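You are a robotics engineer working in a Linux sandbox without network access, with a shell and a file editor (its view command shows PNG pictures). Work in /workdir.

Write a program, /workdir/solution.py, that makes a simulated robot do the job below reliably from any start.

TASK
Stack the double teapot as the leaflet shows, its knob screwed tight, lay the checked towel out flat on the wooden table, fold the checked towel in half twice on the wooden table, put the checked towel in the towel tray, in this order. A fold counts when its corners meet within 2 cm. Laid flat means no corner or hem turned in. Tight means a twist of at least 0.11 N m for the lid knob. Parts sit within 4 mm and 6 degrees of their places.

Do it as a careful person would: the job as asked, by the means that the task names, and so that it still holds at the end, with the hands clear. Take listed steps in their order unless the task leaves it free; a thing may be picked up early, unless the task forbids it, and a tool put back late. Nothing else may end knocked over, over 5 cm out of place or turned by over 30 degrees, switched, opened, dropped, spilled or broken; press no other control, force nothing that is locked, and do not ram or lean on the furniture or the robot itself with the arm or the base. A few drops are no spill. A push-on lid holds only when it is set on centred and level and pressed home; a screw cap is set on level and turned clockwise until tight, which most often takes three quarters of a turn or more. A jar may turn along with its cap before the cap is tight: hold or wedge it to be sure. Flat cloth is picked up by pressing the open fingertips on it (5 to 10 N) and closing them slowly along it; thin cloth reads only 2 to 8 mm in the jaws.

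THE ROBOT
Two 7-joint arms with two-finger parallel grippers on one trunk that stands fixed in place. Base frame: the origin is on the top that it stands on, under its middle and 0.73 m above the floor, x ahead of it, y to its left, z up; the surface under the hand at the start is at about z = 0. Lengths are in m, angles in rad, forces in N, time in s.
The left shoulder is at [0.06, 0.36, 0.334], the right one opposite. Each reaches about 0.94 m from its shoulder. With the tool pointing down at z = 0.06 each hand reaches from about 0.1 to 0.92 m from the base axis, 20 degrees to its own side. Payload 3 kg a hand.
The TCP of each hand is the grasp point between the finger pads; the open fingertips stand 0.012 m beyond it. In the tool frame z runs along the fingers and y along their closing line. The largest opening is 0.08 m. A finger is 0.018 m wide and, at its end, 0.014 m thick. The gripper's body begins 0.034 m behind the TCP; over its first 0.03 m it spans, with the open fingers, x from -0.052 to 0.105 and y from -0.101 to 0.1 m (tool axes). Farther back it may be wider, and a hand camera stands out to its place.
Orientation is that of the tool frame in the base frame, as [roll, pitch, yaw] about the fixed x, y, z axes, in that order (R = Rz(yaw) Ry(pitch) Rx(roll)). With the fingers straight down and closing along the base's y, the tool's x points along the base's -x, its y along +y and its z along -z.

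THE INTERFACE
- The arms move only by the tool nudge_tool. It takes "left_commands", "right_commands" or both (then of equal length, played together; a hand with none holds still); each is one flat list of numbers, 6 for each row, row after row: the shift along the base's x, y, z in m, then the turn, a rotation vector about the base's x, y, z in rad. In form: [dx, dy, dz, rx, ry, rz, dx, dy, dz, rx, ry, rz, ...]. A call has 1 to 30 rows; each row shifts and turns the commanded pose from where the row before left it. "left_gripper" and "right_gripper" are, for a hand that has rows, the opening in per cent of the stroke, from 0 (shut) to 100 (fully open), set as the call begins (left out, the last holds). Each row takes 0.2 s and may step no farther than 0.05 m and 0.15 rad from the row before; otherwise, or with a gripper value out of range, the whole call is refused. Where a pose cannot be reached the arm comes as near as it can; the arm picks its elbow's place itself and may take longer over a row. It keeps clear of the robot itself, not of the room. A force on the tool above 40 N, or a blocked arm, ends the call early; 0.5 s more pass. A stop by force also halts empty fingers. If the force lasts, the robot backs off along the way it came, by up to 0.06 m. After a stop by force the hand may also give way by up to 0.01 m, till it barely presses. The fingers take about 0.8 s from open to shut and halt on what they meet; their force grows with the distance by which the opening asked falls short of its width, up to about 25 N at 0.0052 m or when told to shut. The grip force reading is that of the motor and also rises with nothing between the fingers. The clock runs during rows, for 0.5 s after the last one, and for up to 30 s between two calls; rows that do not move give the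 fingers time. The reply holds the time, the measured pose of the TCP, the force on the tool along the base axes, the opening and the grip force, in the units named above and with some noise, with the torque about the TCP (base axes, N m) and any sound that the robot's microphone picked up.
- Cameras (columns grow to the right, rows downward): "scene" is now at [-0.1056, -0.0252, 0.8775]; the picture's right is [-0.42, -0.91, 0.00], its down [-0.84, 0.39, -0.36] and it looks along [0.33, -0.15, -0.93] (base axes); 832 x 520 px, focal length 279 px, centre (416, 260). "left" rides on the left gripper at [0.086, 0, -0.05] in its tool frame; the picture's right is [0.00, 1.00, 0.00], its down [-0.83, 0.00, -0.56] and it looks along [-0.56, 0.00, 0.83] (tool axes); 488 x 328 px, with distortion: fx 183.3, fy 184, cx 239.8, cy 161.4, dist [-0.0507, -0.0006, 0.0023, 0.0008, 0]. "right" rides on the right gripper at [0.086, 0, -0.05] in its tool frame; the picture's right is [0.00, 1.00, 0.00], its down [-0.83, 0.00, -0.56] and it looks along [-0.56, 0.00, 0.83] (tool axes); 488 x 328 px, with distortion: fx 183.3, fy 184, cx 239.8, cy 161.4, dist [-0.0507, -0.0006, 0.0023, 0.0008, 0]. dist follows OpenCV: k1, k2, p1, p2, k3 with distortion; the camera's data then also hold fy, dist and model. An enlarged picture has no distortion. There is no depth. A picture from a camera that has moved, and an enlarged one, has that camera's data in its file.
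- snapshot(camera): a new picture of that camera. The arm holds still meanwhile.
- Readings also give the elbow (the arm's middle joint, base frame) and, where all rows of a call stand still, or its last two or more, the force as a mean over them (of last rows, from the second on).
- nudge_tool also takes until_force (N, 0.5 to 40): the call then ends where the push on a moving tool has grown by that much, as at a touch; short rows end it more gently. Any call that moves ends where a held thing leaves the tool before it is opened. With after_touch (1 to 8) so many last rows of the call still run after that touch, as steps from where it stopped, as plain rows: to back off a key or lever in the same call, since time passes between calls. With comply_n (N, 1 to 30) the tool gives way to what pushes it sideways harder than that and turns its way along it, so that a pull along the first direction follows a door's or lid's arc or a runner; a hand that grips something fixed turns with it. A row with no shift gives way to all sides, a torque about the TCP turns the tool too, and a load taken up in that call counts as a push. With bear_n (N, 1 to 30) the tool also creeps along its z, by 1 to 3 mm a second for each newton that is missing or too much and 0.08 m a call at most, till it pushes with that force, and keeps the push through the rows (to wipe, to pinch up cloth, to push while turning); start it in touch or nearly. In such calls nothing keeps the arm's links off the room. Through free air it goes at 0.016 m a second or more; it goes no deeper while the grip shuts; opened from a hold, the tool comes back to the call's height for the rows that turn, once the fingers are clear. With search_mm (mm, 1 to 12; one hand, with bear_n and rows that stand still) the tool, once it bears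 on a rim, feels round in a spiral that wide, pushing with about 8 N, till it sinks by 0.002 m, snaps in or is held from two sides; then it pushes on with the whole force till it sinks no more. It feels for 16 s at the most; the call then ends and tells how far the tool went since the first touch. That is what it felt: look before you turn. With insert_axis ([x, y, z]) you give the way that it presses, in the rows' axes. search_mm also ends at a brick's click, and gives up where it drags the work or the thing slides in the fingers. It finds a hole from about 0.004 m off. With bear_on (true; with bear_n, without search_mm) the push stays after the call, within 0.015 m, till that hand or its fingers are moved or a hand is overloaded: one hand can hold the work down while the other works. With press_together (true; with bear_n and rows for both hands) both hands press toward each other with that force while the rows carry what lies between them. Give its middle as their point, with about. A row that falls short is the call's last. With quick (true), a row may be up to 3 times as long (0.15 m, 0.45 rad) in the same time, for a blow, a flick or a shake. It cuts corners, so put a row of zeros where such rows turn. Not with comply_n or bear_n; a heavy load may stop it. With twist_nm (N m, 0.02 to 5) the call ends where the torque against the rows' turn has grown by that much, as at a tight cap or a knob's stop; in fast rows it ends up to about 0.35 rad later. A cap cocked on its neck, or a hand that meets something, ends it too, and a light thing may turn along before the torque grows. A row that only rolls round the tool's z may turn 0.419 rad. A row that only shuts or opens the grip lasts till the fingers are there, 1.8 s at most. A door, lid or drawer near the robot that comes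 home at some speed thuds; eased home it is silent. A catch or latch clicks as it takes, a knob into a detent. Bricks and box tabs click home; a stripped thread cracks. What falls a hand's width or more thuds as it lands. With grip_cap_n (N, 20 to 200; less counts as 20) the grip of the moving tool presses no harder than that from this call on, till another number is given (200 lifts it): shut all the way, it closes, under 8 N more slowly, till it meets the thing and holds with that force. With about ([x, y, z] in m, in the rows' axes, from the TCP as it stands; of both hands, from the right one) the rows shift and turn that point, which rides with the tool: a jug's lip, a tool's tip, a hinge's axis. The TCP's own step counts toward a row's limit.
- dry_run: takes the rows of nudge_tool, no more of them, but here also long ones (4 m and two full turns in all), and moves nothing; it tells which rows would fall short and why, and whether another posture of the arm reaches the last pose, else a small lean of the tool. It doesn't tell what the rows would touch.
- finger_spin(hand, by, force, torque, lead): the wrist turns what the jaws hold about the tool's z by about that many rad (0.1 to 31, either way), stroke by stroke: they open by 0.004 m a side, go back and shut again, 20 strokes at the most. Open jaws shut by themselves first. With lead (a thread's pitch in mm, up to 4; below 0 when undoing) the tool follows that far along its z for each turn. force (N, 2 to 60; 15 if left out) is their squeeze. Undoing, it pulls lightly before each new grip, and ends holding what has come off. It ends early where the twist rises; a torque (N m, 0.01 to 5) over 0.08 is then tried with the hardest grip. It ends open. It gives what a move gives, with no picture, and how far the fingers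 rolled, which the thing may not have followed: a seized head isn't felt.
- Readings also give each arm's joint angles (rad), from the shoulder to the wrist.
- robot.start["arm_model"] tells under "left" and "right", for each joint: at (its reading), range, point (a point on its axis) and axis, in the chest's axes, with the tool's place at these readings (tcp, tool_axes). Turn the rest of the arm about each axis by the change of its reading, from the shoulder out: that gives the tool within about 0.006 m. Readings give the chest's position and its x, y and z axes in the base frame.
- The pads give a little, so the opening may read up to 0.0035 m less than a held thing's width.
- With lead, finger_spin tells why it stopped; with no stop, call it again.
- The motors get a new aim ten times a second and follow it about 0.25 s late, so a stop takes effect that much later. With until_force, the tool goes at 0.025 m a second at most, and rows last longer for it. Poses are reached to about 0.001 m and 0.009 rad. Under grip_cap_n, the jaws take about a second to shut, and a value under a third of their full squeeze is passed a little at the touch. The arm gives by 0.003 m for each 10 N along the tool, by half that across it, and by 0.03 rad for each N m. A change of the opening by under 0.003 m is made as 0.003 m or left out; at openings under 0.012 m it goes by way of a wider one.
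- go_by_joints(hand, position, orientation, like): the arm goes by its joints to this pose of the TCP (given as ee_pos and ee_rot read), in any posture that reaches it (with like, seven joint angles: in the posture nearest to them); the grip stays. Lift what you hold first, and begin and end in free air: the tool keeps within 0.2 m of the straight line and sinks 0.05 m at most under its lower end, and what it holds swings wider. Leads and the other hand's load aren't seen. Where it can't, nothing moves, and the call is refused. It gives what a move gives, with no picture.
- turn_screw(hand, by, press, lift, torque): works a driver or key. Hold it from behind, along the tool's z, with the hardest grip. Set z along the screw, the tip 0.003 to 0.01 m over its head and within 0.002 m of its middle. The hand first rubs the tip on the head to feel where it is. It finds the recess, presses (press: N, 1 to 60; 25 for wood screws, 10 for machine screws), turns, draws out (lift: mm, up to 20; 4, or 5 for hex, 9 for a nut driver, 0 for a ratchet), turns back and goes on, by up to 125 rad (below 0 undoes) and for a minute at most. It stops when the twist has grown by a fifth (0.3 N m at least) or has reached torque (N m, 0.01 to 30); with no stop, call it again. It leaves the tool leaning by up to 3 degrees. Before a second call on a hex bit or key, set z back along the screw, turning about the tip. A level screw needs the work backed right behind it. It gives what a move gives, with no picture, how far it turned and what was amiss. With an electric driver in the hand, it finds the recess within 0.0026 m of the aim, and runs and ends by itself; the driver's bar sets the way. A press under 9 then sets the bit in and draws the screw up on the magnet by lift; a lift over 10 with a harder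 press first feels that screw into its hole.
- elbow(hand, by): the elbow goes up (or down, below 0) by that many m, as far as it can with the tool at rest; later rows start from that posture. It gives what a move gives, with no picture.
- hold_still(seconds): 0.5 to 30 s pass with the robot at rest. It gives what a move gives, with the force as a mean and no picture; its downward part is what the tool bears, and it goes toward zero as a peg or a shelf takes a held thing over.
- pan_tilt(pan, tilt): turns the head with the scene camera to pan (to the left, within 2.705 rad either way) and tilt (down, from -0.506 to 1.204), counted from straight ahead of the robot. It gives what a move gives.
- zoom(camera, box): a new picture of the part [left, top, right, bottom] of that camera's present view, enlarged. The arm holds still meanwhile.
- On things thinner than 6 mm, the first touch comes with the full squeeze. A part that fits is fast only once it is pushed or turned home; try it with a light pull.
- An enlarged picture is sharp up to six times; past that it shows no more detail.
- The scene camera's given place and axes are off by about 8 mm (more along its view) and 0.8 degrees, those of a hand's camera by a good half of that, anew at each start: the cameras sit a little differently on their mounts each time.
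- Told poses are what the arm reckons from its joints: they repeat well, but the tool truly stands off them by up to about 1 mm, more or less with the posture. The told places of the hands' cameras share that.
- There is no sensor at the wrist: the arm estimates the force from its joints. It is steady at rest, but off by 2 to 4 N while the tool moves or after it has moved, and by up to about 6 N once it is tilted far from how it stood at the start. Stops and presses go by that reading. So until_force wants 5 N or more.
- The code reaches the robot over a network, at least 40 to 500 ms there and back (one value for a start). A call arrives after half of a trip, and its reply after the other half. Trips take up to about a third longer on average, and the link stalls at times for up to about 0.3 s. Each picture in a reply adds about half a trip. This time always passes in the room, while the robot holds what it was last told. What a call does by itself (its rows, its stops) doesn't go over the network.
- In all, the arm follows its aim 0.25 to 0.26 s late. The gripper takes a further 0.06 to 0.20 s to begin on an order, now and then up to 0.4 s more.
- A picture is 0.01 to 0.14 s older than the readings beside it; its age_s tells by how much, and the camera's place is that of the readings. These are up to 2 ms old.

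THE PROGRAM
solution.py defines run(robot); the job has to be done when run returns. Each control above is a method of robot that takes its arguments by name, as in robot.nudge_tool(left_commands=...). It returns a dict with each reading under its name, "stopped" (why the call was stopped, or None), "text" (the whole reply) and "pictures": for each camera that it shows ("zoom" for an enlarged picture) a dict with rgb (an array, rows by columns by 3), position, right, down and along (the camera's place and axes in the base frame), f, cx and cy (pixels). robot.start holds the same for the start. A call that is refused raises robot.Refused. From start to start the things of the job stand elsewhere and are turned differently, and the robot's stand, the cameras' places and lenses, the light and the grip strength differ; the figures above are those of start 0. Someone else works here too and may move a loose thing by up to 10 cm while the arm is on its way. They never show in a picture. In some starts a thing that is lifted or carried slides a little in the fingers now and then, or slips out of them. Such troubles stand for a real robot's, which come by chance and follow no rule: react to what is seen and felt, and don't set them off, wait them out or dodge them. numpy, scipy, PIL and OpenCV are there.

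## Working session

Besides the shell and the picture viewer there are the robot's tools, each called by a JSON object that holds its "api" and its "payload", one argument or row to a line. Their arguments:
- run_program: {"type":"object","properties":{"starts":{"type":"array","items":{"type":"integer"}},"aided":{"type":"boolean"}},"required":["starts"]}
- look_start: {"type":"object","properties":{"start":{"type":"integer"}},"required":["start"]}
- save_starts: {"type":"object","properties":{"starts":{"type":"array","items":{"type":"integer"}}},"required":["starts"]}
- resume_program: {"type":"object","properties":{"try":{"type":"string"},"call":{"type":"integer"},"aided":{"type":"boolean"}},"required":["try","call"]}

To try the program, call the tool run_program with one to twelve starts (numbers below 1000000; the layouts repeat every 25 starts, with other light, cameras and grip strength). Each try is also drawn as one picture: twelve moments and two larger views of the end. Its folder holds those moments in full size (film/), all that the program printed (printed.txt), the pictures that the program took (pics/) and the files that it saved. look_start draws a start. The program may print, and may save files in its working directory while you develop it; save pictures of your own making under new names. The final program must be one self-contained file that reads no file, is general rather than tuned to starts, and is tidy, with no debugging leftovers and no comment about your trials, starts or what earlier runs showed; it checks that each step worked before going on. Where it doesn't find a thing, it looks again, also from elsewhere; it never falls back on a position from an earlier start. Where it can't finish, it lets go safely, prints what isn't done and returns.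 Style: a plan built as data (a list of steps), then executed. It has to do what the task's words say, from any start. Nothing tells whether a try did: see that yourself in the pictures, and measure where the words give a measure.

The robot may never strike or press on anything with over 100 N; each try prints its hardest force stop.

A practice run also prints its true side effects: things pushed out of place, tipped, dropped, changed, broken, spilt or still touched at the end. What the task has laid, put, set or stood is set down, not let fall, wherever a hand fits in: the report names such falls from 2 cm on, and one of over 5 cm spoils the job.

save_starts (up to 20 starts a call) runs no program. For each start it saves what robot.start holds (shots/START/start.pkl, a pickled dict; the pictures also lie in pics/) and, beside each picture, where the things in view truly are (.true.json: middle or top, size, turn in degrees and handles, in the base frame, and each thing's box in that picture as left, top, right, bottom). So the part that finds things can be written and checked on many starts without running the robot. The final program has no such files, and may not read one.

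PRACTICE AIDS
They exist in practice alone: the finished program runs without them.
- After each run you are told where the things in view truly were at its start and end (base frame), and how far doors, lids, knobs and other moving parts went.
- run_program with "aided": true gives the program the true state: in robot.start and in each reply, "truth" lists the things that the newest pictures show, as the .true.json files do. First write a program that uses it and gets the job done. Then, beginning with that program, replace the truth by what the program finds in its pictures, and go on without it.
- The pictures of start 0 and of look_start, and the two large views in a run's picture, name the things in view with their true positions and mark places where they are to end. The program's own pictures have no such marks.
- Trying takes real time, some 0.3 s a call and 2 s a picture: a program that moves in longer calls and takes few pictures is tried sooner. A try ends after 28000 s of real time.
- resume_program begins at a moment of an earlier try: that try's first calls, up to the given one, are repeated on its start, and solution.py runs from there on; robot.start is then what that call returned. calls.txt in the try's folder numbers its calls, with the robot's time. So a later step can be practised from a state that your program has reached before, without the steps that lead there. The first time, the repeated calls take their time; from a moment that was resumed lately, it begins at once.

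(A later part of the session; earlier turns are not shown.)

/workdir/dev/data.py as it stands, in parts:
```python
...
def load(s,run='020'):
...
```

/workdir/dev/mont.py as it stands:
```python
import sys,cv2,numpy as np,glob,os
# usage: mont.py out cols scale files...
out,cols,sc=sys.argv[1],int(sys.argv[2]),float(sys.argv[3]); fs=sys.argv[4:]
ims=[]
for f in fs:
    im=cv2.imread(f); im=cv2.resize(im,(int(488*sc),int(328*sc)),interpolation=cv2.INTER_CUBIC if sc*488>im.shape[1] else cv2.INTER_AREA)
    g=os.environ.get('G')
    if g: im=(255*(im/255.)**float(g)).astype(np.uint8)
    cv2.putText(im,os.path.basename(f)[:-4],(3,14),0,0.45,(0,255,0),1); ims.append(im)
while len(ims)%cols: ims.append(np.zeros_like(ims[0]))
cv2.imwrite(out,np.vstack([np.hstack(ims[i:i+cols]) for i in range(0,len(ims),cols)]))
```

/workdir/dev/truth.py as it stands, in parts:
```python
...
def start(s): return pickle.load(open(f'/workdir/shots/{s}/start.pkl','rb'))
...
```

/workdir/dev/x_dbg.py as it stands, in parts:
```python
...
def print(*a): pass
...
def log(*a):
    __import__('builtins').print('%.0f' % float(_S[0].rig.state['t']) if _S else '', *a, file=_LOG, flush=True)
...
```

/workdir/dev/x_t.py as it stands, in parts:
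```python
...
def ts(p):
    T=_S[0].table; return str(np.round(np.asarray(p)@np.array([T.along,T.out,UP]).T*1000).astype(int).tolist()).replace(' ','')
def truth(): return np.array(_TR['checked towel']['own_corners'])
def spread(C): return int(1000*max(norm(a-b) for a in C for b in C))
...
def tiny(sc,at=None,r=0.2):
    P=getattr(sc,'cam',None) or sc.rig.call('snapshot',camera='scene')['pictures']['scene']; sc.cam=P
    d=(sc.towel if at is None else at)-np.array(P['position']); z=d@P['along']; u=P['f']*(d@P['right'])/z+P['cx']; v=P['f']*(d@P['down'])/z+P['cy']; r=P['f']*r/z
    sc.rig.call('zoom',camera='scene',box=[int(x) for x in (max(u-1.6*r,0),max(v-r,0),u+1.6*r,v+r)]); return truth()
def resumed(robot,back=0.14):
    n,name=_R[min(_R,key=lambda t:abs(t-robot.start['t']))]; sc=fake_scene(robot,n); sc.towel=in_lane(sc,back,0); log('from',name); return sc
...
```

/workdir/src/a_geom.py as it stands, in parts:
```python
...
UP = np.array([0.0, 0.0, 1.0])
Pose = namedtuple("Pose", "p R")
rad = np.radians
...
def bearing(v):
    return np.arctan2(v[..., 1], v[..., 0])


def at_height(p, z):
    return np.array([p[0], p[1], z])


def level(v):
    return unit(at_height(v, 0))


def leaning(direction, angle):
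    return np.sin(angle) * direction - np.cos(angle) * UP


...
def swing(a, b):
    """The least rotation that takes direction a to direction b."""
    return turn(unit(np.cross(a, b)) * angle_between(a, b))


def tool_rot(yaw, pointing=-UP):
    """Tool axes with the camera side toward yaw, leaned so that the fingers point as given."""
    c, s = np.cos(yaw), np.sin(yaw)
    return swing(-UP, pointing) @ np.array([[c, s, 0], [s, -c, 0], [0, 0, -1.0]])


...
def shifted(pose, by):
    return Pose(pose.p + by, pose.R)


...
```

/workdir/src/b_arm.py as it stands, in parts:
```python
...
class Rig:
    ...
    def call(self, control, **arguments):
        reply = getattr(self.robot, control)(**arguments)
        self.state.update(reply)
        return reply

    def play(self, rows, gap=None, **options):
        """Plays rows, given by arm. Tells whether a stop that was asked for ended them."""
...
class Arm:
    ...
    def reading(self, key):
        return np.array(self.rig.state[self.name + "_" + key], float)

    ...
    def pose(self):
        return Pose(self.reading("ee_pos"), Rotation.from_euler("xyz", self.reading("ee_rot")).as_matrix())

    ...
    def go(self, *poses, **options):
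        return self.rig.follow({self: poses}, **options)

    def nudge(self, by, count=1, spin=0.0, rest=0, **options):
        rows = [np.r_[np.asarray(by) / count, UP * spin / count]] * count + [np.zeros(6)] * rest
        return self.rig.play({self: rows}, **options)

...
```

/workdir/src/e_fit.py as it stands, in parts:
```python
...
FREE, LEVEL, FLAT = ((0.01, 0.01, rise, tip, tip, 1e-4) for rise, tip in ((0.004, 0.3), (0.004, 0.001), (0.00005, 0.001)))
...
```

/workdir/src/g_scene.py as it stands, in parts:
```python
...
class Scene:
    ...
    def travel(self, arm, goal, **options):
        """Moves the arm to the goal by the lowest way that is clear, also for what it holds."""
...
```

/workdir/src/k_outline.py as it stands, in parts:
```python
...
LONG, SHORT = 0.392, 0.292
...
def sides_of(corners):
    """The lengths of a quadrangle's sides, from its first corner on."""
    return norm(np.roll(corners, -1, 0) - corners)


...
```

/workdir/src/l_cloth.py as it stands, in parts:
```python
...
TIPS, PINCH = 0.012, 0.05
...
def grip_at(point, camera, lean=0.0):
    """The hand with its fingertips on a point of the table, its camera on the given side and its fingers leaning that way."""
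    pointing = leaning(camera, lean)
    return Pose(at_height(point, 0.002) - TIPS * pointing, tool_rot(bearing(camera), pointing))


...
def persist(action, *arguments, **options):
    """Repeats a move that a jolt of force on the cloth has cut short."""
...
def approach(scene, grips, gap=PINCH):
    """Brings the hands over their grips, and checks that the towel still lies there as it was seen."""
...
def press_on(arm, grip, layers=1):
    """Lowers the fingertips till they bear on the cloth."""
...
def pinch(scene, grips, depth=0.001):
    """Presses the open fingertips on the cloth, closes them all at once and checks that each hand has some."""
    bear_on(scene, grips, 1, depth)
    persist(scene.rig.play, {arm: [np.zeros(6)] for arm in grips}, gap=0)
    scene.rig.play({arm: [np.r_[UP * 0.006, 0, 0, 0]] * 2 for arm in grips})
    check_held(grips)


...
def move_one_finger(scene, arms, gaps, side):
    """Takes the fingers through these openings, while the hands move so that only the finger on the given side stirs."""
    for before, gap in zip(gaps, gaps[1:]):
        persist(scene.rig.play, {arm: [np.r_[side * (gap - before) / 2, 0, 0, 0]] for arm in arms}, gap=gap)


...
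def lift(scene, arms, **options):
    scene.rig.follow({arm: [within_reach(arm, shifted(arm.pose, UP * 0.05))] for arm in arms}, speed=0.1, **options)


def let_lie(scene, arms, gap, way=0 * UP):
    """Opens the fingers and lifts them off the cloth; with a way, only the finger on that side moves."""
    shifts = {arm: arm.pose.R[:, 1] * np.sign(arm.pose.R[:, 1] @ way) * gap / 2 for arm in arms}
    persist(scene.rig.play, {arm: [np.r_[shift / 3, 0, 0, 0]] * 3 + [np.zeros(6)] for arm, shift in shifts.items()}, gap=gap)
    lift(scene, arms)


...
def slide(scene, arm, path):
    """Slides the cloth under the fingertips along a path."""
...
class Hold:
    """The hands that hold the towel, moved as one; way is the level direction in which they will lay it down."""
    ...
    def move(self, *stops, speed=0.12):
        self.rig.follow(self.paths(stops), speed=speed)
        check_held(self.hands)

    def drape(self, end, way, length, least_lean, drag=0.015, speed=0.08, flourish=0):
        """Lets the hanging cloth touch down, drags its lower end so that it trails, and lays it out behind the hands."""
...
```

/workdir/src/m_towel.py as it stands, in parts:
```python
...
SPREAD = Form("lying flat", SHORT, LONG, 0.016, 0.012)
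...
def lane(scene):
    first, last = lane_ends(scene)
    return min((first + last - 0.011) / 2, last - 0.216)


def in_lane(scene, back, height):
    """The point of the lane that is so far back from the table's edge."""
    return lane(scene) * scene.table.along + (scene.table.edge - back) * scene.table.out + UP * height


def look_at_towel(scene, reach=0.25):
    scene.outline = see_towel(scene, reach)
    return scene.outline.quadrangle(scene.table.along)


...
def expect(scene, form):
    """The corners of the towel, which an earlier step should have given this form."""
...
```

```bash
cd /workdir && cp -r src dev/src_ctx14
echo "119:5:25 119:6:26" >> dev/points.txt; python - <<'E'
import pickle
s=pickle.load(open('/workdir/shots/0/start.pkl','rb'))
for j in s['arm_model']['right']: print(j, s['arm_model']['right'][j])
E
cat src/f_table.py; sed -n 1,60p src/h_survey.py
cat > dev/x_d.py <<'E'
def shot(sc,label,r=0.26):
    C=tiny(sc,r=r); log(label,ts(C),'j',np.round(sc.right.reading('joint angles'),1)); return C
def section(sc,p,axis):
    side=np.cross(axis,UP); q=sc.outline.points[np.abs((sc.outline.points-p)@axis)<0.02]; u=(q-p)@side
    return p+side*(u[u>0.03].mean()+u[u<-0.03].mean())/2
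def fold_long(sc,inset=0.08):
    T=sc.table; c=expect(sc,SPREAD); near,far=c[:2].mean(0),c[2:].mean(0); ax=level(far-near)
    p=section(sc,near+inset*ax,ax); log('section',ts(p-near-inset*ax),ts(c))
    grips={sc.left:grip_at(far-0.014*ax,ax),sc.right:grip_at(p,-ax,rad(10))}
    approach(sc,grips); pinch(sc,grips,0.0015)
    hold=Hold(sc,sc.arms,np.cross(UP,ax)); back=0.015+(far-hold.middle)@ax
    hold.move((at_height(hold.middle+0.02*T.out,0.17),hold.way),speed=0.1); shot(sc,'up')
    hold.drape(in_lane(sc,back,0.025)-0.06*T.along,-T.along,SHORT/2,20,0.04)
    let_lie(sc,sc.arms,PINCH); sc.towel=in_lane(sc,0.21,0)
    c=look_at_towel(sc); C=truth(); log('F1',np.round(1000*sides_of(c)),ts(c),ts(C),ts(C[0]-C[3]),ts(C[1]-C[2]),'c%d'%_N[0])
E
cat > dev/x_e.py <<'E'
def run(robot):
    sc=resumed(robot,0.22); fold_long(sc)
E
./mx dev/x_d.py
```

```text
at [0.0089, -0.91577, -0.16563, 2.8667, -0.14067, 1.18805, -0.04032]
range [[-2.86234, 2.86234], [-1.72788, 1.72788], [-2.86234, 2.86234], [0.10472, 3.03687], [-2.86234, 2.86234], [-0.57596, 3.12414], [-3.64774, 2.07694]]
point [[0.06, -0.36, 0.0], [0.06, -0.36, 0.0], [-0.1906, -0.3622, 0.1925], [-0.1409, -0.3754, 0.2571], [0.245, -0.4023, 0.1892], [0.245, -0.4023, 0.1892], [0.3329, -0.4057, 0.0822]]
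axis [[0.0, 0.0, 1.0], [-0.0089, 1.0, 0.0], [-0.793, -0.0071, 0.6091], [0.0917, 0.9872, 0.1308], [0.9268, -0.0365, -0.3739], [0.0397, 0.9992, 0.0007], [-0.0004, 0.0007, -1.0]]
slides [False, False, False, False, False, False, False]
tcp [0.3329, -0.4056, -0.0178]
tool_axes [[-1.0, -0.0006, 0.0004], [-0.0006, 1.0, 0.0007], [-0.0004, 0.0007, -1.0]]
# ---------------------------------------------------------------- the table

CELL = 0.005
GRID = np.stack(np.meshgrid(np.arange(-0.15, 1.15, CELL), np.arange(-1.1, 0.6, CELL), [0.0]), -1)[:, :, 0]


def painted(views, colour, points=GRID):
    return np.any([view.paint(colour, points) for view in views], axis=0)


def largest(mask):
    _, labels, stats, _ = cv2.connectedComponentsWithStats(mask.astype(np.uint8))
    return labels == 1 + stats[1:, cv2.CC_STAT_AREA].argmax() if len(stats) > 1 else mask


def grown(mask, cells):
    """The mask grown by that many cells, or shrunk if they are below 0."""
    return (cv2.dilate if cells > 0 else cv2.erode)(mask.astype(np.uint8), disc(abs(cells))) > 0


def filled(mask):
    return cv2.fillConvexPoly(np.zeros(mask.shape, np.uint8), cv2.convexHull(cv2.findNonZero(mask.astype(np.uint8))), 1) > 0


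class Table:
    """Its top as far as it was seen, with the directions out (to the front edge) and along (to the right)."""

    def __init__(self, views):
        self.bare = largest(grown(grown(painted(views, "wood"), -1), 1))
        if self.bare.sum() * CELL ** 2 < 0.1:
            raise Trouble("the table is not in view")
        self.top = filled(self.bare)
        rim = GRID[self.bare & grown(~self.bare & painted(views, "cool") & ~grown(self.top, -5), 2)]
        angles = rad(np.arange(-20, 66, 0.5))
        depths = rim @ heading(angles).T
        limits = np.percentile(depths, 95, axis=0)
        index = np.exp(-np.abs(depths - limits) / 0.012).sum(0).argmax()
        self.facing, self.edge = angles[index], np.median(depths[depths[:, index] > limits[index] - 0.025, index]) - CELL / 2
        self.out, self.along = heading(self.facing), heading(self.facing - np.pi / 2)

    def spots(self, middle, reach, every=1):
        points = GRID[::every, ::every][grown(self.top, 2)[::every, ::every]]
        return points[norm((points - middle)[:, :2]) < reach]


def find_tray(views):
    """The tray's pose, with y along its length, or None unless all of it is in view."""
    points = GRID[largest(grown(grown(painted(views, "yellow", GRID + UP * TRAY_TOP), -1), 1))]
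    if len(points) < 100:
        return None
    middle, size, angle = cv2.minAreaRect(points[:, :2].astype(np.float32))
    if np.abs(np.sort(size) - 2 * TRAY_HALF).max() > 0.025:
        return None
    return Pose(at_height(middle, 0), turned(rad(angle) + (size[0] > size[1]) * np.pi / 2))


# ---------------------------------------------------------------- looking for the things

PARTS = [TEAPOT, LID, STRAINER, KNOB, COLLAR]
SURE = 0.33
PARKED = Pose(np.array([0.46, 0.36, 0.38]), tool_rot(np.pi))
# Poses from which the kettle's rim shows how the camera sits: yaw from the arm's direction, height, shift in the tool's x and y.
RIM_VIEWS = [(225, 0.29, -0.06, 0), (320, 0.21, -0.02, 0.03), (225, 0.17, 0, -0.02), (115, 0.21, -0.01, 0.03)]


def overhead(scene, point, height=0.44):
    """A pose of the right hand from which its camera looks nearly straight down on the point."""
    out = scene.table.out
    return within_reach(scene.right, Pose(at_height(point - 0.03 * out, height), tool_rot(scene.table.facing + np.pi, unit(-UP - 0.2 * out))))


def look_at_patch(scene, middle, along=0.185, out=0.125):
    return look(scene.right, at_height(middle, 0) + box([-along, -out, 0], [along, out, 0]) @ [scene.table.along, scene.table.out, UP])


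def hide_thing(views, kind, pose):
    for view, hull in itertools.product(views, kind.hulls):
        view.hide(carry(pose, hull))


def spot_kettle(scene):
    """A wide view of the table, and about where the kettle is in it."""
    arm = scene.right
    for azimuth in rad([15, -15, 45]):
        lookout = Pose(at_height(arm.shoulder + 0.5 * heading(azimuth), 0.47), tool_rot(azimuth + rad(190), unit(-UP - 0.2 * heading(azimuth))))
        scene.rig.follow({hand: [within_reach(hand, Pose(at_height(hand.pose.p, max(hand.pose.p[2], 0.38)), hand.pose.R)), goal]
                          for hand, goal in ((arm, lookout), (scene.left, PARKED))}, gap=STROKE)
        view = look(arm)
        scene.table = Table([view])
        spots = candidates(KETTLE, [view], scene.table.spots(arm.shoulder, 0.9, 2), 1)
        if spots:
            return view, spots[0]
    raise Trouble("the kettle is not in view")


def calibrate(scene):
    """Measures the kettle's place and the error of the camera's mount from views of the kettle's rim."""
    arm, kettle, rim = scene.right, scene.things[KETTLE], KETTLE.edges[:2]
    views, poses = [], []
    for yaw, height, x, y in RIM_VIEWS:
        R = tool_rot(arm.azimuth(kettle.p) + rad(yaw))
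        scene.travel(arm, within_reach(arm, Pose(at_height(kettle.p, height) + R @ [x, y, 0], R)))
        views.append(look(arm, ball(kettle.p + UP * KETTLE.height, 0.062)))
        poses.append(fit(KETTLE, [shifted(kettle, UP * z) for z in (-0.008, 0, 0.008)], views[-1:], 0.016, 0.003, LEVEL)[1])

    def errors(x, found, size):
        pose = shifted(kettle, np.r_[x[6:], 0])
        return np.concatenate([robust_misfit(pose, view.remount(x[:6]), f, size) for view, f in zip(views, found)] + [x[:3] / 0.004, x[3:6] / 0.008])

    x = np.r_[arm.mount, 0, 0]
    for size in (3.0, 0.8, 0.6):
        found = [matches(rim, pose, view, 0.0008) for pose, view in zip(poses, views)]
        x = least_squares(errors, x, args=(found, size), x_scale=0.001).x
        errors(x, found, size)
        poses = [shifted(kettle, np.r_[x[6:], 0])] * len(views)
    if min(quality(rim, poses[0], [view]) for view in views) < 0.45:
```

{"api": "resume_program", "payload": {
  "try": "119_start5",
  "call": 25,
  "aided": true
}}

```text
start 5: the program ran to its end; ended at 115 s after 24 calls; force stops 0; side effects: none; picture: runs/120_start5/film.png
truly, at the start (base frame, m): enamel kettle middle [0.559, -0.315, 0.06], turned 45.0 degrees; enamel teapot middle [0.733, -0.476, 0.045], turned 49.0 degrees; tea strainer middle [0.85, -0.352, 0.032], turned -153.0 degrees; teapot lid middle [0.762, -0.23, 0.026], turned 89.0 degrees; knob collar middle [0.516, -0.124, 0.004], turned 52.0 degrees; lid knob middle [0.677, -0.117, 0.01], turned -78.0 degrees; checked towel middle [0.387, -0.03, 0.01], its own corners [[0.573, -0.005, 0.001], [0.36, 0.169, 0.001], [0.385, -0.038, 0.012], [0.399, -0.235, 0.002]], 60% lying open; wooden table top [0.265, -0.251, 0.0], turned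 135.0 degrees; towel tray top [0.156, 0.129, 0.004], turned 133.0 degrees; teapot leaflet middle [0.49, -0.661, 0.133], turned 138.0 degrees; drying board middle [0.622, -0.339, 0.005], turned 135.0 degrees
truly, at the end (base frame, m): enamel kettle middle [0.559, -0.315, 0.06], turned 45.0 degrees; enamel teapot middle [0.733, -0.476, 0.045], turned 49.0 degrees; tea strainer middle [0.85, -0.352, 0.032], turned -153.0 degrees; teapot lid middle [0.762, -0.23, 0.026], turned 89.0 degrees; knob collar middle [0.516, -0.124, 0.004], turned 52.0 degrees; lid knob middle [0.677, -0.117, 0.01], turned -78.0 degrees; checked towel middle [0.371, -0.1, 0.002], its own corners [[0.56, 0.003, 0.002], [0.279, -0.277, 0.001], [0.284, -0.291, 0.001], [0.557, -0.013, 0.001]], 53% lying open; wooden table top [0.265, -0.251, 0.0], turned 135.0 degrees; towel tray top [0.156, 0.129, 0.004], turned 133.0 degrees
```

```bash
cd /workdir && cat runs/120_start5/log.txt | cut -c1-330; C=4 dev/last 4 0.8 120
```

```text
64 from 119:5:25
66   see 0.1138 [289 393 291 392] mis 11 c3 open 0.99 top 0.01 z [1 1]
66 section [2,0,0] [[205,-18,0],[494,-11,0],[474,382,0],[183,374,0]]
90   pinch l 2.8 (F3 z0.0) r 2.4 (F9 z0.7)
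93 up [[326,404,25],[347,30,17],[373,34,16],[337,391,24]] j [ 0.3 -0.4  0.4  2.9  0.1  0.8 -0.3]
114 F1 [148. 405. 132. 398.] [[259,-9,0],[407,-7,0],[390,398,0],[259,389,0]] [[394,398,2],[393,1,1],[407,-5,1],[403,385,1]] [-9,13,1] [-13,6,0] c24
```

View /workdir/pics/m0.png

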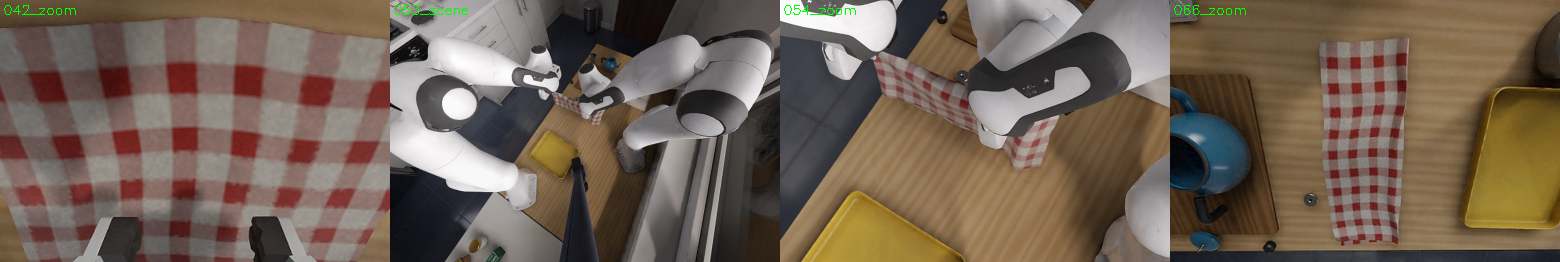

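```bash
cd /workdir && tail -2 runs/120_start5/calls.txt | cut -c1-100; echo "120:5:49" >> dev/points.txt; cat >> dev/x_d.py <<'E'
def pairs(sc,label,pic=True):
    if pic: sc.right.rig.call('zoom',camera='right',box=[0,0,488,328])
    C=truth(); log(label,spread(C),ts(C[0]-C[3]),ts(C[1]-C[2]),'c0',ts(C[0]),'c1',ts(C[1]),'tcp',ts(sc.right.pose.p),'g%.1f j%s c%d'%(1000*sc.right.gap,np.round(sc.right.reading('joint angles')[4:],1),_N[0])); return C
def pat(sc,p,cam,gap,layers=2):
    a=sc.right; g=grip_at(p,cam); sc.travel(a,shifted(g,UP*0.03),gap=gap); press_on(a,g,layers); a.go(shifted(a.pose,0.03*UP),speed=0.1)
def to_edge(sc,c,over=0.026):
    T=sc.table; ax=level(c[2]+c[3]-c[0]-c[1]); far=c[2:].mean(0)
    g=grip_at(far-0.1*ax,T.along); R=swing(ax,T.out); goal=far+(T.edge+over-far@T.out)*T.out
    slide(sc,sc.right,[g,Pose(goal+R@(g.p-far),R@g.R)]); return goal
def edge_grip(sc,far,lean=42,gap=0.07):
    T=sc.table; a=sc.right; th=rad(lean); pointing=leaning(-T.out,th); n=T.out*np.cos(th)-UP*np.sin(th)
    P=at_height(far+(T.edge+0.003-far@T.out)*T.out,0.006); g=Pose(P-TIPS*pointing+gap/2*n,tool_rot(bearing(T.along),pointing))
    sc.travel(a,shifted(g,0.07*UP),gap=gap); a.go(g,speed=0.06); pairs(sc,'at edge')
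    move_one_finger(sc,[a],np.r_[np.linspace(gap,0.013,6),0],n); sc.rig.play({a:[np.zeros(6)]}); pairs(sc,'gripped')
def lean_to(sc,s,z,lean,t=None):
    T=sc.table; a=sc.right; t=a.pose.p@T.along if t is None else t; pointing=leaning(T.out,rad(lean))
    return Pose(t*T.along+s*T.out+z*UP-TIPS*pointing,tool_rot(bearing(T.along),pointing))
E
cat > dev/x_e.py <<'E'
def run(robot):
    sc=resumed(robot,0.21); T=sc.table; a=sc.right; c=look_at_towel(sc); pairs(sc,'start',0)
    for u in (0.25,0.75):
        pat(sc,c[0]+u*(c[3]-c[0])+0.004*T.along,T.along,0.08); pairs(sc,'pat')
    far=to_edge(sc,c); pairs(sc,'slid')
    edge_grip(sc,far)
    a.go(lean_to(sc,T.edge+0.01,0.08,-30),lean_to(sc,T.edge+0.01,0.2,-10),speed=0.08); pairs(sc,'up'); shot(sc,'up')
E
./mx dev/x_d.py
```

```text
48 114.1 s nudge_tool
49 114.4 s zoom
```

{"api": "resume_program", "payload": {
  "try": "120_start5",
  "call": 49,
  "aided": true
}}

```text
start 5: the program crashed; ended at 144 s after 16 calls; force stops 0; side effects: none; picture: runs/121_start5/film.png
truly, at the start (base frame, m): enamel kettle middle [0.559, -0.315, 0.06], turned 45.0 degrees; enamel teapot middle [0.733, -0.476, 0.045], turned 49.0 degrees; tea strainer middle [0.85, -0.352, 0.032], turned -153.0 degrees; teapot lid middle [0.762, -0.23, 0.026], turned 89.0 degrees; knob collar middle [0.516, -0.124, 0.004], turned 52.0 degrees; lid knob middle [0.677, -0.117, 0.01], turned -78.0 degrees; checked towel middle [0.387, -0.03, 0.01], its own corners [[0.573, -0.005, 0.001], [0.36, 0.169, 0.001], [0.385, -0.038, 0.012], [0.399, -0.235, 0.002]], 60% lying open; wooden table top [0.265, -0.251, 0.0], turned 135.0 degrees; towel tray top [0.156, 0.129, 0.004], turned 133.0 degrees; teapot leaflet middle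 [0.49, -0.661, 0.133], turned 138.0 degrees; drying board middle [0.622, -0.339, 0.005], turned 135.0 degrees
truly, at the end (base frame, m): enamel kettle middle [0.559, -0.315, 0.06], turned 45.0 degrees; enamel teapot middle [0.733, -0.476, 0.045], turned 49.0 degrees; tea strainer middle [0.85, -0.352, 0.032], turned -153.0 degrees; teapot lid middle [0.762, -0.23, 0.026], turned 89.0 degrees; knob collar middle [0.516, -0.124, 0.004], turned 52.0 degrees; lid knob middle [0.677, -0.117, 0.01], turned -78.0 degrees; checked towel middle [0.394, -0.072, 0.002], its own corners [[0.584, 0.031, 0.001], [0.301, -0.25, 0.001], [0.307, -0.264, 0.001], [0.581, 0.016, 0.001]], 55% lying open; wooden table top [0.265, -0.251, 0.0], turned 135.0 degrees; towel tray top [0.156, 0.129, 0.004], turned 133.0 degrees; towel tray middle [0.156, 0.129, 0.015], turned 133.0 degrees; drying board middle [0.622, -0.339, 0.005], turned 135.0 degrees
Traceback (most recent call last):
  File "solution.py", line 2128, in run
    far=to_edge(sc,c); pairs(sc,'slid')
  File "solution.py", line 2115, in to_edge
    slide(sc,sc.right,[g,Pose(goal+R@(g.p-far),R@g.R)]); return goal
    ~~~~~^^^^^^^^^^^^^^^^^^^^^^^^^^^^^^^^^^^^^^^^^^^^^^
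  File "solution.py", line 1992, in g
    t0 = _time.process_time(); r = f(*a, **k); m = show(r, *a, **k)
                                                   ~~~~^^^^^^^^^^^^
  File "solution.py", line 2039, in <lambda>
    _wrap('slide',lambda r,sc,a,p:log('  slide',ts(p[1].p-p[0].p),ts(p[2].p-p[1].p)))
                                                                     ~^^^
IndexError: list index out of range
```

```bash
cd /workdir && cat runs/121_start5/log.txt | cut -c1-230; C=4 dev/last 8 0.8 121
```

```text
114 from 120:5:49
117 start 403 [-9,13,1] [-13,6,0] c0 [394,398,2] c1 [393,1,1] tcp [331,165,366] g79.7 j[ 0.3  1.4 -0.3] c3
127 pat 403 [-9,13,1] [-14,6,0] c0 [394,398,2] c1 [392,1,1] tcp [263,91,44] g79.7 j[-0.8  0.1 -0.9] c8
135 pat 404 [-8,11,1] [-15,6,0] c0 [392,400,2] c1 [392,2,1] tcp [262,290,44] g79.7 j[-0.5  0.4 -1.1] c12
```

View /workdir/pics/m0.png

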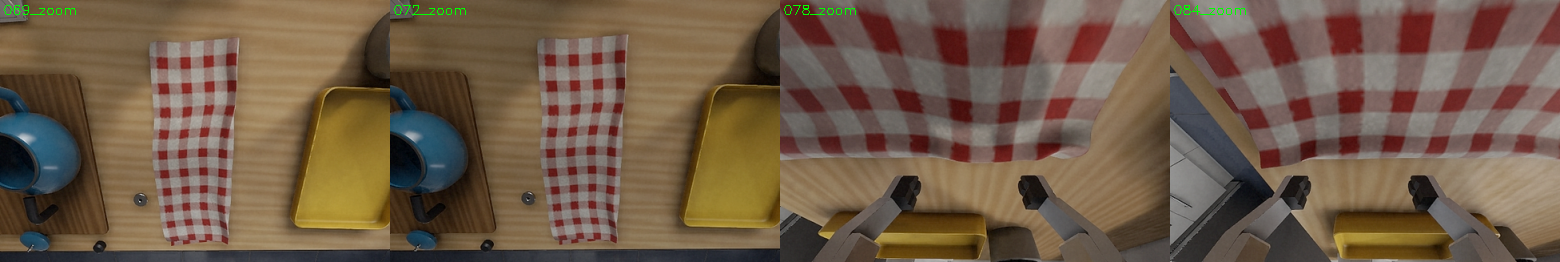

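```bash
cd /workdir && sed -i "s/log('  slide',ts(p\[1\].p-p\[0\].p),ts(p\[2\].p-p\[1\].p))/log('  slide',ts(p[-1].p-p[0].p))/" dev/x_t.py && cat > dev/x_e.py <<'E'
def run(robot):
    sc=resumed(robot,0.21); T=sc.table; a=sc.right; c=look_at_towel(sc); pairs(sc,'start',0)
    far=to_edge(sc,c); pairs(sc,'slid')
    edge_grip(sc,far)
    a.go(lean_to(sc,T.edge+0.01,0.08,-30),lean_to(sc,T.edge+0.01,0.2,-10),speed=0.08); pairs(sc,'up'); shot(sc,'up')
    C=truth(); s0=C[1]@T.out
    a.go(lean_to(sc,s0+0.2,0.165,0),speed=0.08); pairs(sc,'over'); shot(sc,'over')
    a.go(lean_to(sc,s0+0.07,0.06,8),speed=0.08); pairs(sc,'near'); shot(sc,'near')
E
./mx dev/x_d.py
```

```text
(no output)
```

{"api": "resume_program", "payload": {
  "try": "120_start5",
  "call": 49,
  "aided": true
}}

```text
start 5: the program crashed; ended at 133 s after 10 calls; force stops 0; side effects: none; picture: runs/122_start5/film.png
truly, at the start (base frame, m): enamel kettle middle [0.559, -0.315, 0.06], turned 45.0 degrees; enamel teapot middle [0.733, -0.476, 0.045], turned 49.0 degrees; tea strainer middle [0.85, -0.352, 0.032], turned -153.0 degrees; teapot lid middle [0.762, -0.23, 0.026], turned 89.0 degrees; knob collar middle [0.516, -0.124, 0.004], turned 52.0 degrees; lid knob middle [0.677, -0.117, 0.01], turned -78.0 degrees; checked towel middle [0.387, -0.03, 0.01], its own corners [[0.573, -0.005, 0.001], [0.36, 0.169, 0.001], [0.385, -0.038, 0.012], [0.399, -0.235, 0.002]], 60% lying open; wooden table top [0.265, -0.251, 0.0], turned 135.0 degrees; towel tray top [0.156, 0.129, 0.004], turned 133.0 degrees; teapot leaflet middle [0.49, -0.661, 0.133], turned 138.0 degrees; drying board middle [0.622, -0.339, 0.005], turned 135.0 degrees
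truly, at the end (base frame, m): enamel kettle middle [0.559, -0.315, 0.06], turned 45.0 degrees; enamel teapot middle [0.733, -0.476, 0.045], turned 49.0 degrees; tea strainer middle [0.85, -0.352, 0.032], turned -153.0 degrees; teapot lid middle [0.762, -0.23, 0.026], turned 89.0 degrees; knob collar middle [0.516, -0.124, 0.004], turned 52.0 degrees; lid knob middle [0.677, -0.117, 0.01], turned -78.0 degrees; checked towel middle [0.394, -0.074, 0.002], its own corners [[0.585, 0.028, 0.001], [0.301, -0.251, 0.001], [0.306, -0.265, 0.001], [0.582, 0.012, 0.0]], 55% lying open; wooden table top [0.265, -0.251, 0.0], turned 135.0 degrees; towel tray top [0.156, 0.129, 0.004], turned 133.0 degrees; towel tray middle [0.156, 0.129, 0.015], turned 133.0 degrees; drying board middle [0.622, -0.339, 0.005], turned 135.0 degrees
Traceback (most recent call last):
  File "solution.py", line 2127, in run
    edge_grip(sc,far)
    ~~~~~~~~~^^^^^^^^
  File "solution.py", line 2119, in edge_grip
    sc.travel(a,shifted(g,0.07*UP),gap=gap); a.go(g,speed=0.06); pairs(sc,'at edge')
                                             ~~~~^^^^^^^^^^^^^^
  File "solution.py", line 250, in go
    return self.rig.follow({self: poses}, **options)
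           ~~~~~~~~~~~~~~~^^^^^^^^^^^^^^^^^^^^^^^^^^
  File "solution.py", line 160, in follow
    raise Trouble("the %s arm falls short" % arm.name)
<run_path>.Trouble: the right arm falls short
```

```bash
cd /workdir && cat runs/122_start5/log.txt | cut -c1-200; G=0.8 python dev/mont.py pics/m0.png 3 0.9 $(ls runs/122_start5/pics/*zoom.png | tail -9)
```

```text
114 from 120:5:49
117 start 403 [-9,13,1] [-13,6,0] c0 [394,398,2] c1 [393,1,1] tcp [331,165,366] g79.7 j[ 0.3  1.4 -0.3] c3
128   slide [-2,37,0]
128 slid 404 [-9,13,1] [-13,6,0] c0 [394,433,1] c1 [390,35,1] tcp [326,331,63] g49.6 j[-0.6  0.5 -1.2] c8
131    call 9  ['right(row 7: the arm is stretched; short by 0.006 m and 0.035 rad)'] [0.5384, 0.0774, 0.0623]
132    call 10  ['right(row 3: the arm is stretched; short by 0.013 m and 0.017 rad)'] [0.5379, 0.0781, 0.0448]
```

View /workdir/pics/m0.png

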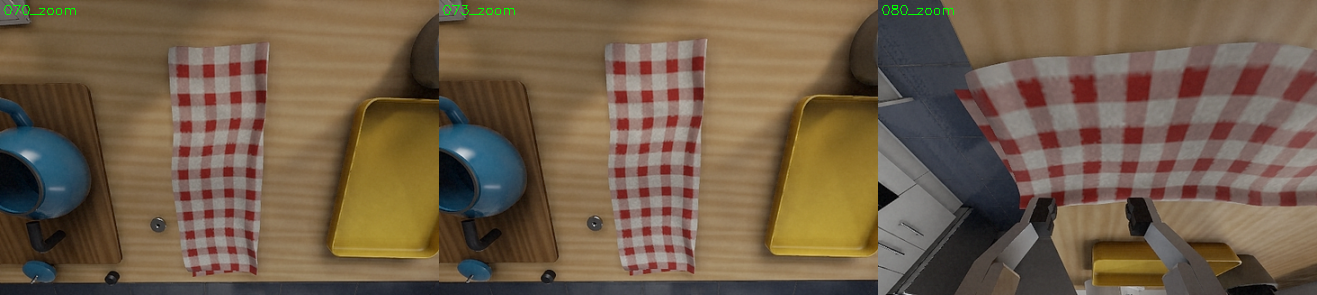

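```bash
cd /workdir && sed -i "s/over=0.026/over=0.034/; s/lean=42,gap=0.07/lean=33,gap=0.056/; s/sc.travel(a,shifted(g,0.07\*UP),gap=gap)/sc.travel(a,shifted(g,0.055*UP),gap=gap)/" dev/x_d.py; ./mx dev/x_d.py
```

```text
(no output)
```

{"api": "resume_program", "payload": {
  "try": "120_start5",
  "call": 49,
  "aided": true
}}

```text
start 5: the program ran to its end; ended at 157 s after 29 calls; force stops 0; side effects: check towel is still touched; picture: runs/123_start5/film.png
truly, at the start (base frame, m): enamel kettle middle [0.559, -0.315, 0.06], turned 45.0 degrees; enamel teapot middle [0.733, -0.476, 0.045], turned 49.0 degrees; tea strainer middle [0.85, -0.352, 0.032], turned -153.0 degrees; teapot lid middle [0.762, -0.23, 0.026], turned 89.0 degrees; knob collar middle [0.516, -0.124, 0.004], turned 52.0 degrees; lid knob middle [0.677, -0.117, 0.01], turned -78.0 degrees; checked towel middle [0.387, -0.03, 0.01], its own corners [[0.573, -0.005, 0.001], [0.36, 0.169, 0.001], [0.385, -0.038, 0.012], [0.399, -0.235, 0.002]], 60% lying open; wooden table top [0.265, -0.251, 0.0], turned 135.0 degrees; towel tray top [0.156, 0.129, 0.004], turned 133.0 degrees; teapot leaflet middle [0.49, -0.661, 0.133], turned 138.0 degrees; drying board middle [0.622, -0.339, 0.005], turned 135.0 degrees
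truly, at the end (base frame, m): enamel kettle middle [0.559, -0.315, 0.06], turned 45.0 degrees; enamel teapot middle [0.733, -0.476, 0.045], turned 49.0 degrees; tea strainer middle [0.85, -0.352, 0.032], turned -153.0 degrees; teapot lid middle [0.762, -0.23, 0.026], turned 89.0 degrees; knob collar middle [0.516, -0.124, 0.004], turned 52.0 degrees; lid knob middle [0.677, -0.117, 0.01], turned -78.0 degrees; checked towel middle [0.421, -0.044, 0.013], its own corners [[0.438, -0.12, 0.073], [0.39, -0.165, 0.001], [0.396, -0.179, 0.001], [0.444, -0.125, 0.069]], 30% lying open; wooden table top [0.265, -0.251, 0.0], turned 135.0 degrees; towel tray top [0.156, 0.129, 0.004], turned 133.0 degrees; towel tray middle [0.156, 0.129, 0.015], turned 133.0 degrees; drying board middle [0.622, -0.339, 0.005], turned 135.0 degrees
```

```bash
cd /workdir && cat runs/123_start5/log.txt | cut -c1-200; G=0.8 python dev/mont.py pics/m0.png 4 0.8 $(ls runs/123_start5/pics/*zoom.png | tail -8)
```

```text
114 from 120:5:49
117 start 403 [-9,13,1] [-13,6,0] c0 [394,398,2] c1 [393,1,1] tcp [331,165,366] g79.7 j[ 0.3  1.4 -0.3] c3
128   slide [-2,45,0]
128 slid 403 [-9,13,-1] [-14,6,0] c0 [394,439,-3] c1 [387,41,1] tcp [325,339,64] g49.6 j[-0.6  0.5 -1.2] c8
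133 at edge 403 [-9,13,-1] [-14,6,0] c0 [394,439,-3] c1 [387,41,1] tcp [326,438,1] g55.6 j[-0.4  1.6 -1.4] c11
144 gripped 398 [-9,9,8] [-14,6,0] c0 [390,433,12] c1 [387,41,1] tcp [326,414,16] g2.9 j[-0.4  1.5 -1.4] c19
148 up 370 [-4,7,14] [-14,6,0] c0 [351,469,188] c1 [392,159,1] tcp [326,418,212] g2.9 j[-0.3  1.2 -1.4] c21
148 up [[351,469,188],[392,159,1],[407,153,1],[354,462,174]] j [ 0.2  0.6  0.6  1.7 -0.3  1.2 -1.4]
152 over 314 [-3,6,16] [-14,6,0] c0 [348,416,165] c1 [392,159,1] tcp [326,359,177] g2.9 j[-0.3  0.8 -1.4] c25
152 over [[354,414,165],[392,159,1],[407,153,1],[357,409,149]] j [ 0.1  0.4  0.7  2.1 -0.3  0.8 -1.4]
156 near 101 [-8,-1,4] [-14,6,0] c0 [394,224,73] c1 [392,159,1] tcp [326,227,72] g3.1 j[-0.6  0.1 -1.2] c28
156 near [[395,225,73],[392,159,1],[407,153,1],[402,226,69]] j [ 0.2  0.3  0.4  2.6 -0.6  0.1 -1.2]
```

View /workdir/pics/m0.png

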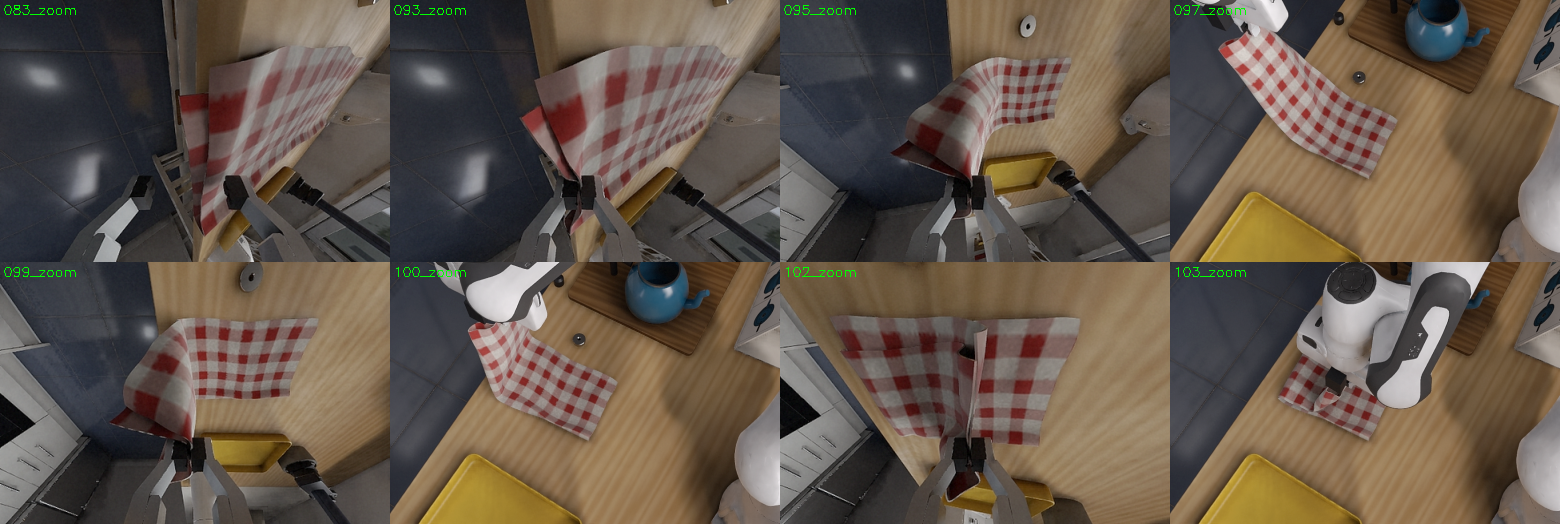

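```bash
cd /workdir; tail -1 runs/123_start5/calls.txt | cut -c1-100; echo "123:5:78" >> dev/points.txt; cat >> dev/x_d.py <<'E'
def corners4(sc,label):
    sc.right.rig.call('zoom',camera='right',box=[0,0,488,328]); C=truth(); o=C[2]*[1,1,0]
    log(label,spread(C),ts(C-o),'c2',ts(o),'tip',ts(sc.right.pose.p+TIPS*sc.right.pose.R[:,2]-o),'top',_TR['checked towel']['top_z'],'j%s c%d'%(np.round(sc.right.reading('joint angles')[4:],1),_N[0]))
E
cat > dev/x_e.py <<'E'
def run(robot):
    sc=resumed(robot,0.21); T=sc.table; a=sc.right; corners4(sc,'start'); s0=truth()[1:3].mean(0)@T.out
    a.go(lean_to(sc,s0+0.04,0.03,8),speed=0.05); corners4(sc,'low')
    a.go(lean_to(sc,s0+0.028,0.014,8),speed=0.04); corners4(sc,'end')
    a.nudge(-T.out*0.024+UP*0.004,3,gap=0.05,rest=1); corners4(sc,'open')
    a.go(shifted(a.pose,0.05*UP),speed=0.06); corners4(sc,'lifted')
    sc.towel=in_lane(sc,0.15,0); c=look_at_towel(sc); corners4(sc,'free')
E
./mx dev/x_d.py
```

```text
78 157.0 s zoom
```

{"api": "resume_program", "payload": {
  "try": "123_start5",
  "call": 78,
  "aided": true
}}

```text
start 5: the program ran to its end; ended at 174 s after 13 calls; force stops 0; side effects: none; picture: runs/124_start5/film.png
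truly, at the start (base frame, m): enamel kettle middle [0.559, -0.315, 0.06], turned 45.0 degrees; enamel teapot middle [0.733, -0.476, 0.045], turned 49.0 degrees; tea strainer middle [0.85, -0.352, 0.032], turned -153.0 degrees; teapot lid middle [0.762, -0.23, 0.026], turned 89.0 degrees; knob collar middle [0.516, -0.124, 0.004], turned 52.0 degrees; lid knob middle [0.677, -0.117, 0.01], turned -78.0 degrees; checked towel middle [0.387, -0.03, 0.01], its own corners [[0.573, -0.005, 0.001], [0.36, 0.169, 0.001], [0.385, -0.038, 0.012], [0.399, -0.235, 0.002]], 60% lying open; wooden table top [0.265, -0.251, 0.0], turned 135.0 degrees; towel tray top [0.156, 0.129, 0.004], turned 133.0 degrees; teapot leaflet middle [0.49, -0.661, 0.133], turned 138.0 degrees; drying board middle [0.622, -0.339, 0.005], turned 135.0 degrees
truly, at the end (base frame, m): enamel kettle middle [0.559, -0.315, 0.06], turned 45.0 degrees; enamel teapot middle [0.733, -0.476, 0.045], turned 49.0 degrees; tea strainer middle [0.85, -0.352, 0.032], turned -153.0 degrees; teapot lid middle [0.762, -0.23, 0.026], turned 89.0 degrees; knob collar middle [0.516, -0.124, 0.004], turned 52.0 degrees; lid knob middle [0.677, -0.117, 0.01], turned -78.0 degrees; checked towel middle [0.411, -0.054, 0.005], its own corners [[0.395, -0.163, 0.007], [0.39, -0.165, 0.001], [0.395, -0.179, 0.001], [0.402, -0.167, 0.008]], 28% lying open; wooden table top [0.265, -0.251, 0.0], turned 135.0 degrees; towel tray top [0.156, 0.129, 0.004], turned 133.0 degrees
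```

```bash
cd /workdir && cat runs/124_start5/log.txt | cut -c1-200; G=0.8 python dev/mont.py pics/m0.png 3 0.8 $(ls runs/124_start5/pics/*zoom.png | tail -7 | head -6)
```

```text
157 from 123:5:78
157 start 101 [[-13,71,73],[-14,6,1],[0,0,1],[-4,72,69]] c2 [407,153,0] tip [-81,75,61] top 0.088 j[-0.6  0.1 -1.2] c1
160 low 53 [[-13,33,41],[-14,6,1],[0,0,1],[-5,35,38]] c2 [407,153,0] tip [-81,44,29] top 0.056 j[-0.9  0.  -1. ] c3
162 end 32 [[-13,18,25],[-13,6,1],[0,0,1],[-4,21,23]] c2 [406,153,0] tip [-80,31,14] top 0.047 j[-1.  -0.1 -0.8] c5
164 open 17 [[-11,11,7],[-13,6,1],[0,0,1],[-4,13,8]] c2 [406,153,0] tip [-80,7,18] top 0.028 j[-1.  -0.1 -0.8] c7
167 lifted 17 [[-11,11,7],[-13,6,1],[0,0,1],[-4,13,8]] c2 [406,153,0] tip [-80,7,68] top 0.028 j[-0.6  0.  -1.2] c9
172   see 0.0320 [148 198 167 208] mis 8 c12 F2 17 [[-4,4,7],[-6,-1,1],[7,-8,1],[4,6,8]] z28
172 free 17 [[-11,11,7],[-13,6,1],[0,0,1],[-4,13,8]] c2 [406,153,0] tip [-75,69,353] top 0.028 j[ 0.4  1.4 -0.4] c13
```

View /workdir/pics/m0.png

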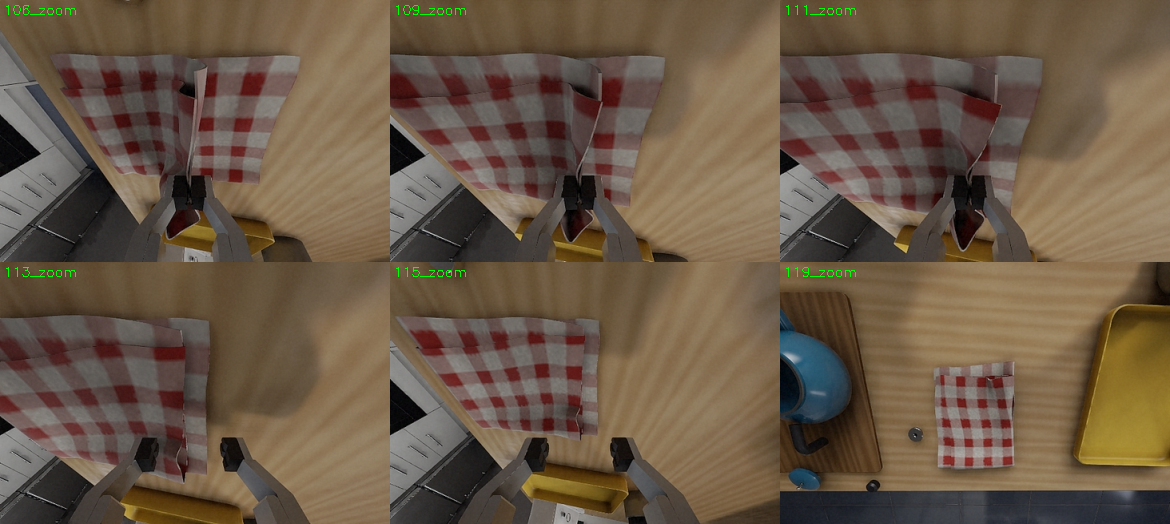

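```bash
cd /workdir; sed -n 36,42p runs/120_start5/calls.txt | cut -c1-60; cat > dev/x_e.py <<'E'
def off(sc,label):
    sc.right.rig.call('zoom',camera='right',box=[0,0,488,328]); C=truth(); log(label,ts(C[0]-C[3]),ts(C[1]-C[2]),'c1-tcp',ts(C[1]-sc.right.pose.p*[1,1,0]),'z%.0f'%(1000*sc.right.pose.p[2]),_TR['checked towel']['top_z'])
def run(robot):
    sc=resumed(robot,0.21); T=sc.table; hold=Hold(sc,sc.arms,np.cross(UP,level(sc.left.pose.p-sc.right.pose.p))); way=-T.along
    end=at_height(hold.middle-0.02*T.out,0.025); end=end+(lane(sc)-0.06-end@T.along)*T.along; L=SHORT/2; drag=0.04; lean=20
    top=at_height(end-(L+drag)*way,L+0.02); off(sc,'up')
    for i,st in enumerate([(top,way,lean),(top+(drag+0.03)*way-0.05*UP,way,lean),(at_height(end-0.02*way,0.05),way,0),(end,way,0)]):
        hold.move(st,speed=0.08); off(sc,'s%d'%i)
    persist(sc.rig.play,{a:[np.zeros(6)]*4 for a in sc.arms},gap=0.05); off(sc,'open')
    lift(sc,sc.arms); off(sc,'free')
E
grep -n " 9[23]\.[0-9] s" runs/120_start5/calls.txt | cut -c1-50
```

```text
36 89.1 s nudge_tool
37 90.4 s nudge_tool
38 93.1 s nudge_tool
39 93.5 s snapshot
40 94.0 s zoom
41 94.6 s dry_run
42 96.9 s nudge_tool
38:38 93.1 s nudge_tool
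39:39 93.5 s snapshot
```

```bash
cd /workdir && echo "120:5:38" >> dev/points.txt; ./mx dev/x_d.py
```

```text
(no output)
```

{"api": "resume_program", "payload": {
  "try": "120_start5",
  "call": 38,
  "aided": true
}}

```text
start 5: the program ran to its end; ended at 111 s after 13 calls; force stops 0; side effects: none; picture: runs/125_start5/film.png
truly, at the start (base frame, m): enamel kettle middle [0.559, -0.315, 0.06], turned 45.0 degrees; enamel teapot middle [0.733, -0.476, 0.045], turned 49.0 degrees; tea strainer middle [0.85, -0.352, 0.032], turned -153.0 degrees; teapot lid middle [0.762, -0.23, 0.026], turned 89.0 degrees; knob collar middle [0.516, -0.124, 0.004], turned 52.0 degrees; lid knob middle [0.677, -0.117, 0.01], turned -78.0 degrees; checked towel middle [0.387, -0.03, 0.01], its own corners [[0.573, -0.005, 0.001], [0.36, 0.169, 0.001], [0.385, -0.038, 0.012], [0.399, -0.235, 0.002]], 60% lying open; wooden table top [0.265, -0.251, 0.0], turned 135.0 degrees; towel tray top [0.156, 0.129, 0.004], turned 133.0 degrees; teapot leaflet middle [0.49, -0.661, 0.133], turned 138.0 degrees; drying board middle [0.622, -0.339, 0.005], turned 135.0 degrees
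truly, at the end (base frame, m): enamel kettle middle [0.559, -0.315, 0.06], turned 45.0 degrees; enamel teapot middle [0.733, -0.476, 0.045], turned 49.0 degrees; tea strainer middle [0.85, -0.352, 0.032], turned -153.0 degrees; teapot lid middle [0.762, -0.23, 0.026], turned 89.0 degrees; lid knob middle [0.677, -0.117, 0.01], turned -78.0 degrees; checked towel middle [0.362, -0.109, 0.002], its own corners [[0.552, -0.006, 0.003], [0.272, -0.287, 0.001], [0.273, -0.298, 0.001], [0.549, -0.022, 0.001]], 53% lying open; wooden table top [0.265, -0.251, 0.0], turned 135.0 degrees; towel tray top [0.156, 0.129, 0.004], turned 133.0 degrees; towel tray middle [0.156, 0.129, 0.015], turned 133.0 degrees; drying board middle [0.622, -0.339, 0.005], turned 135.0 degrees
```

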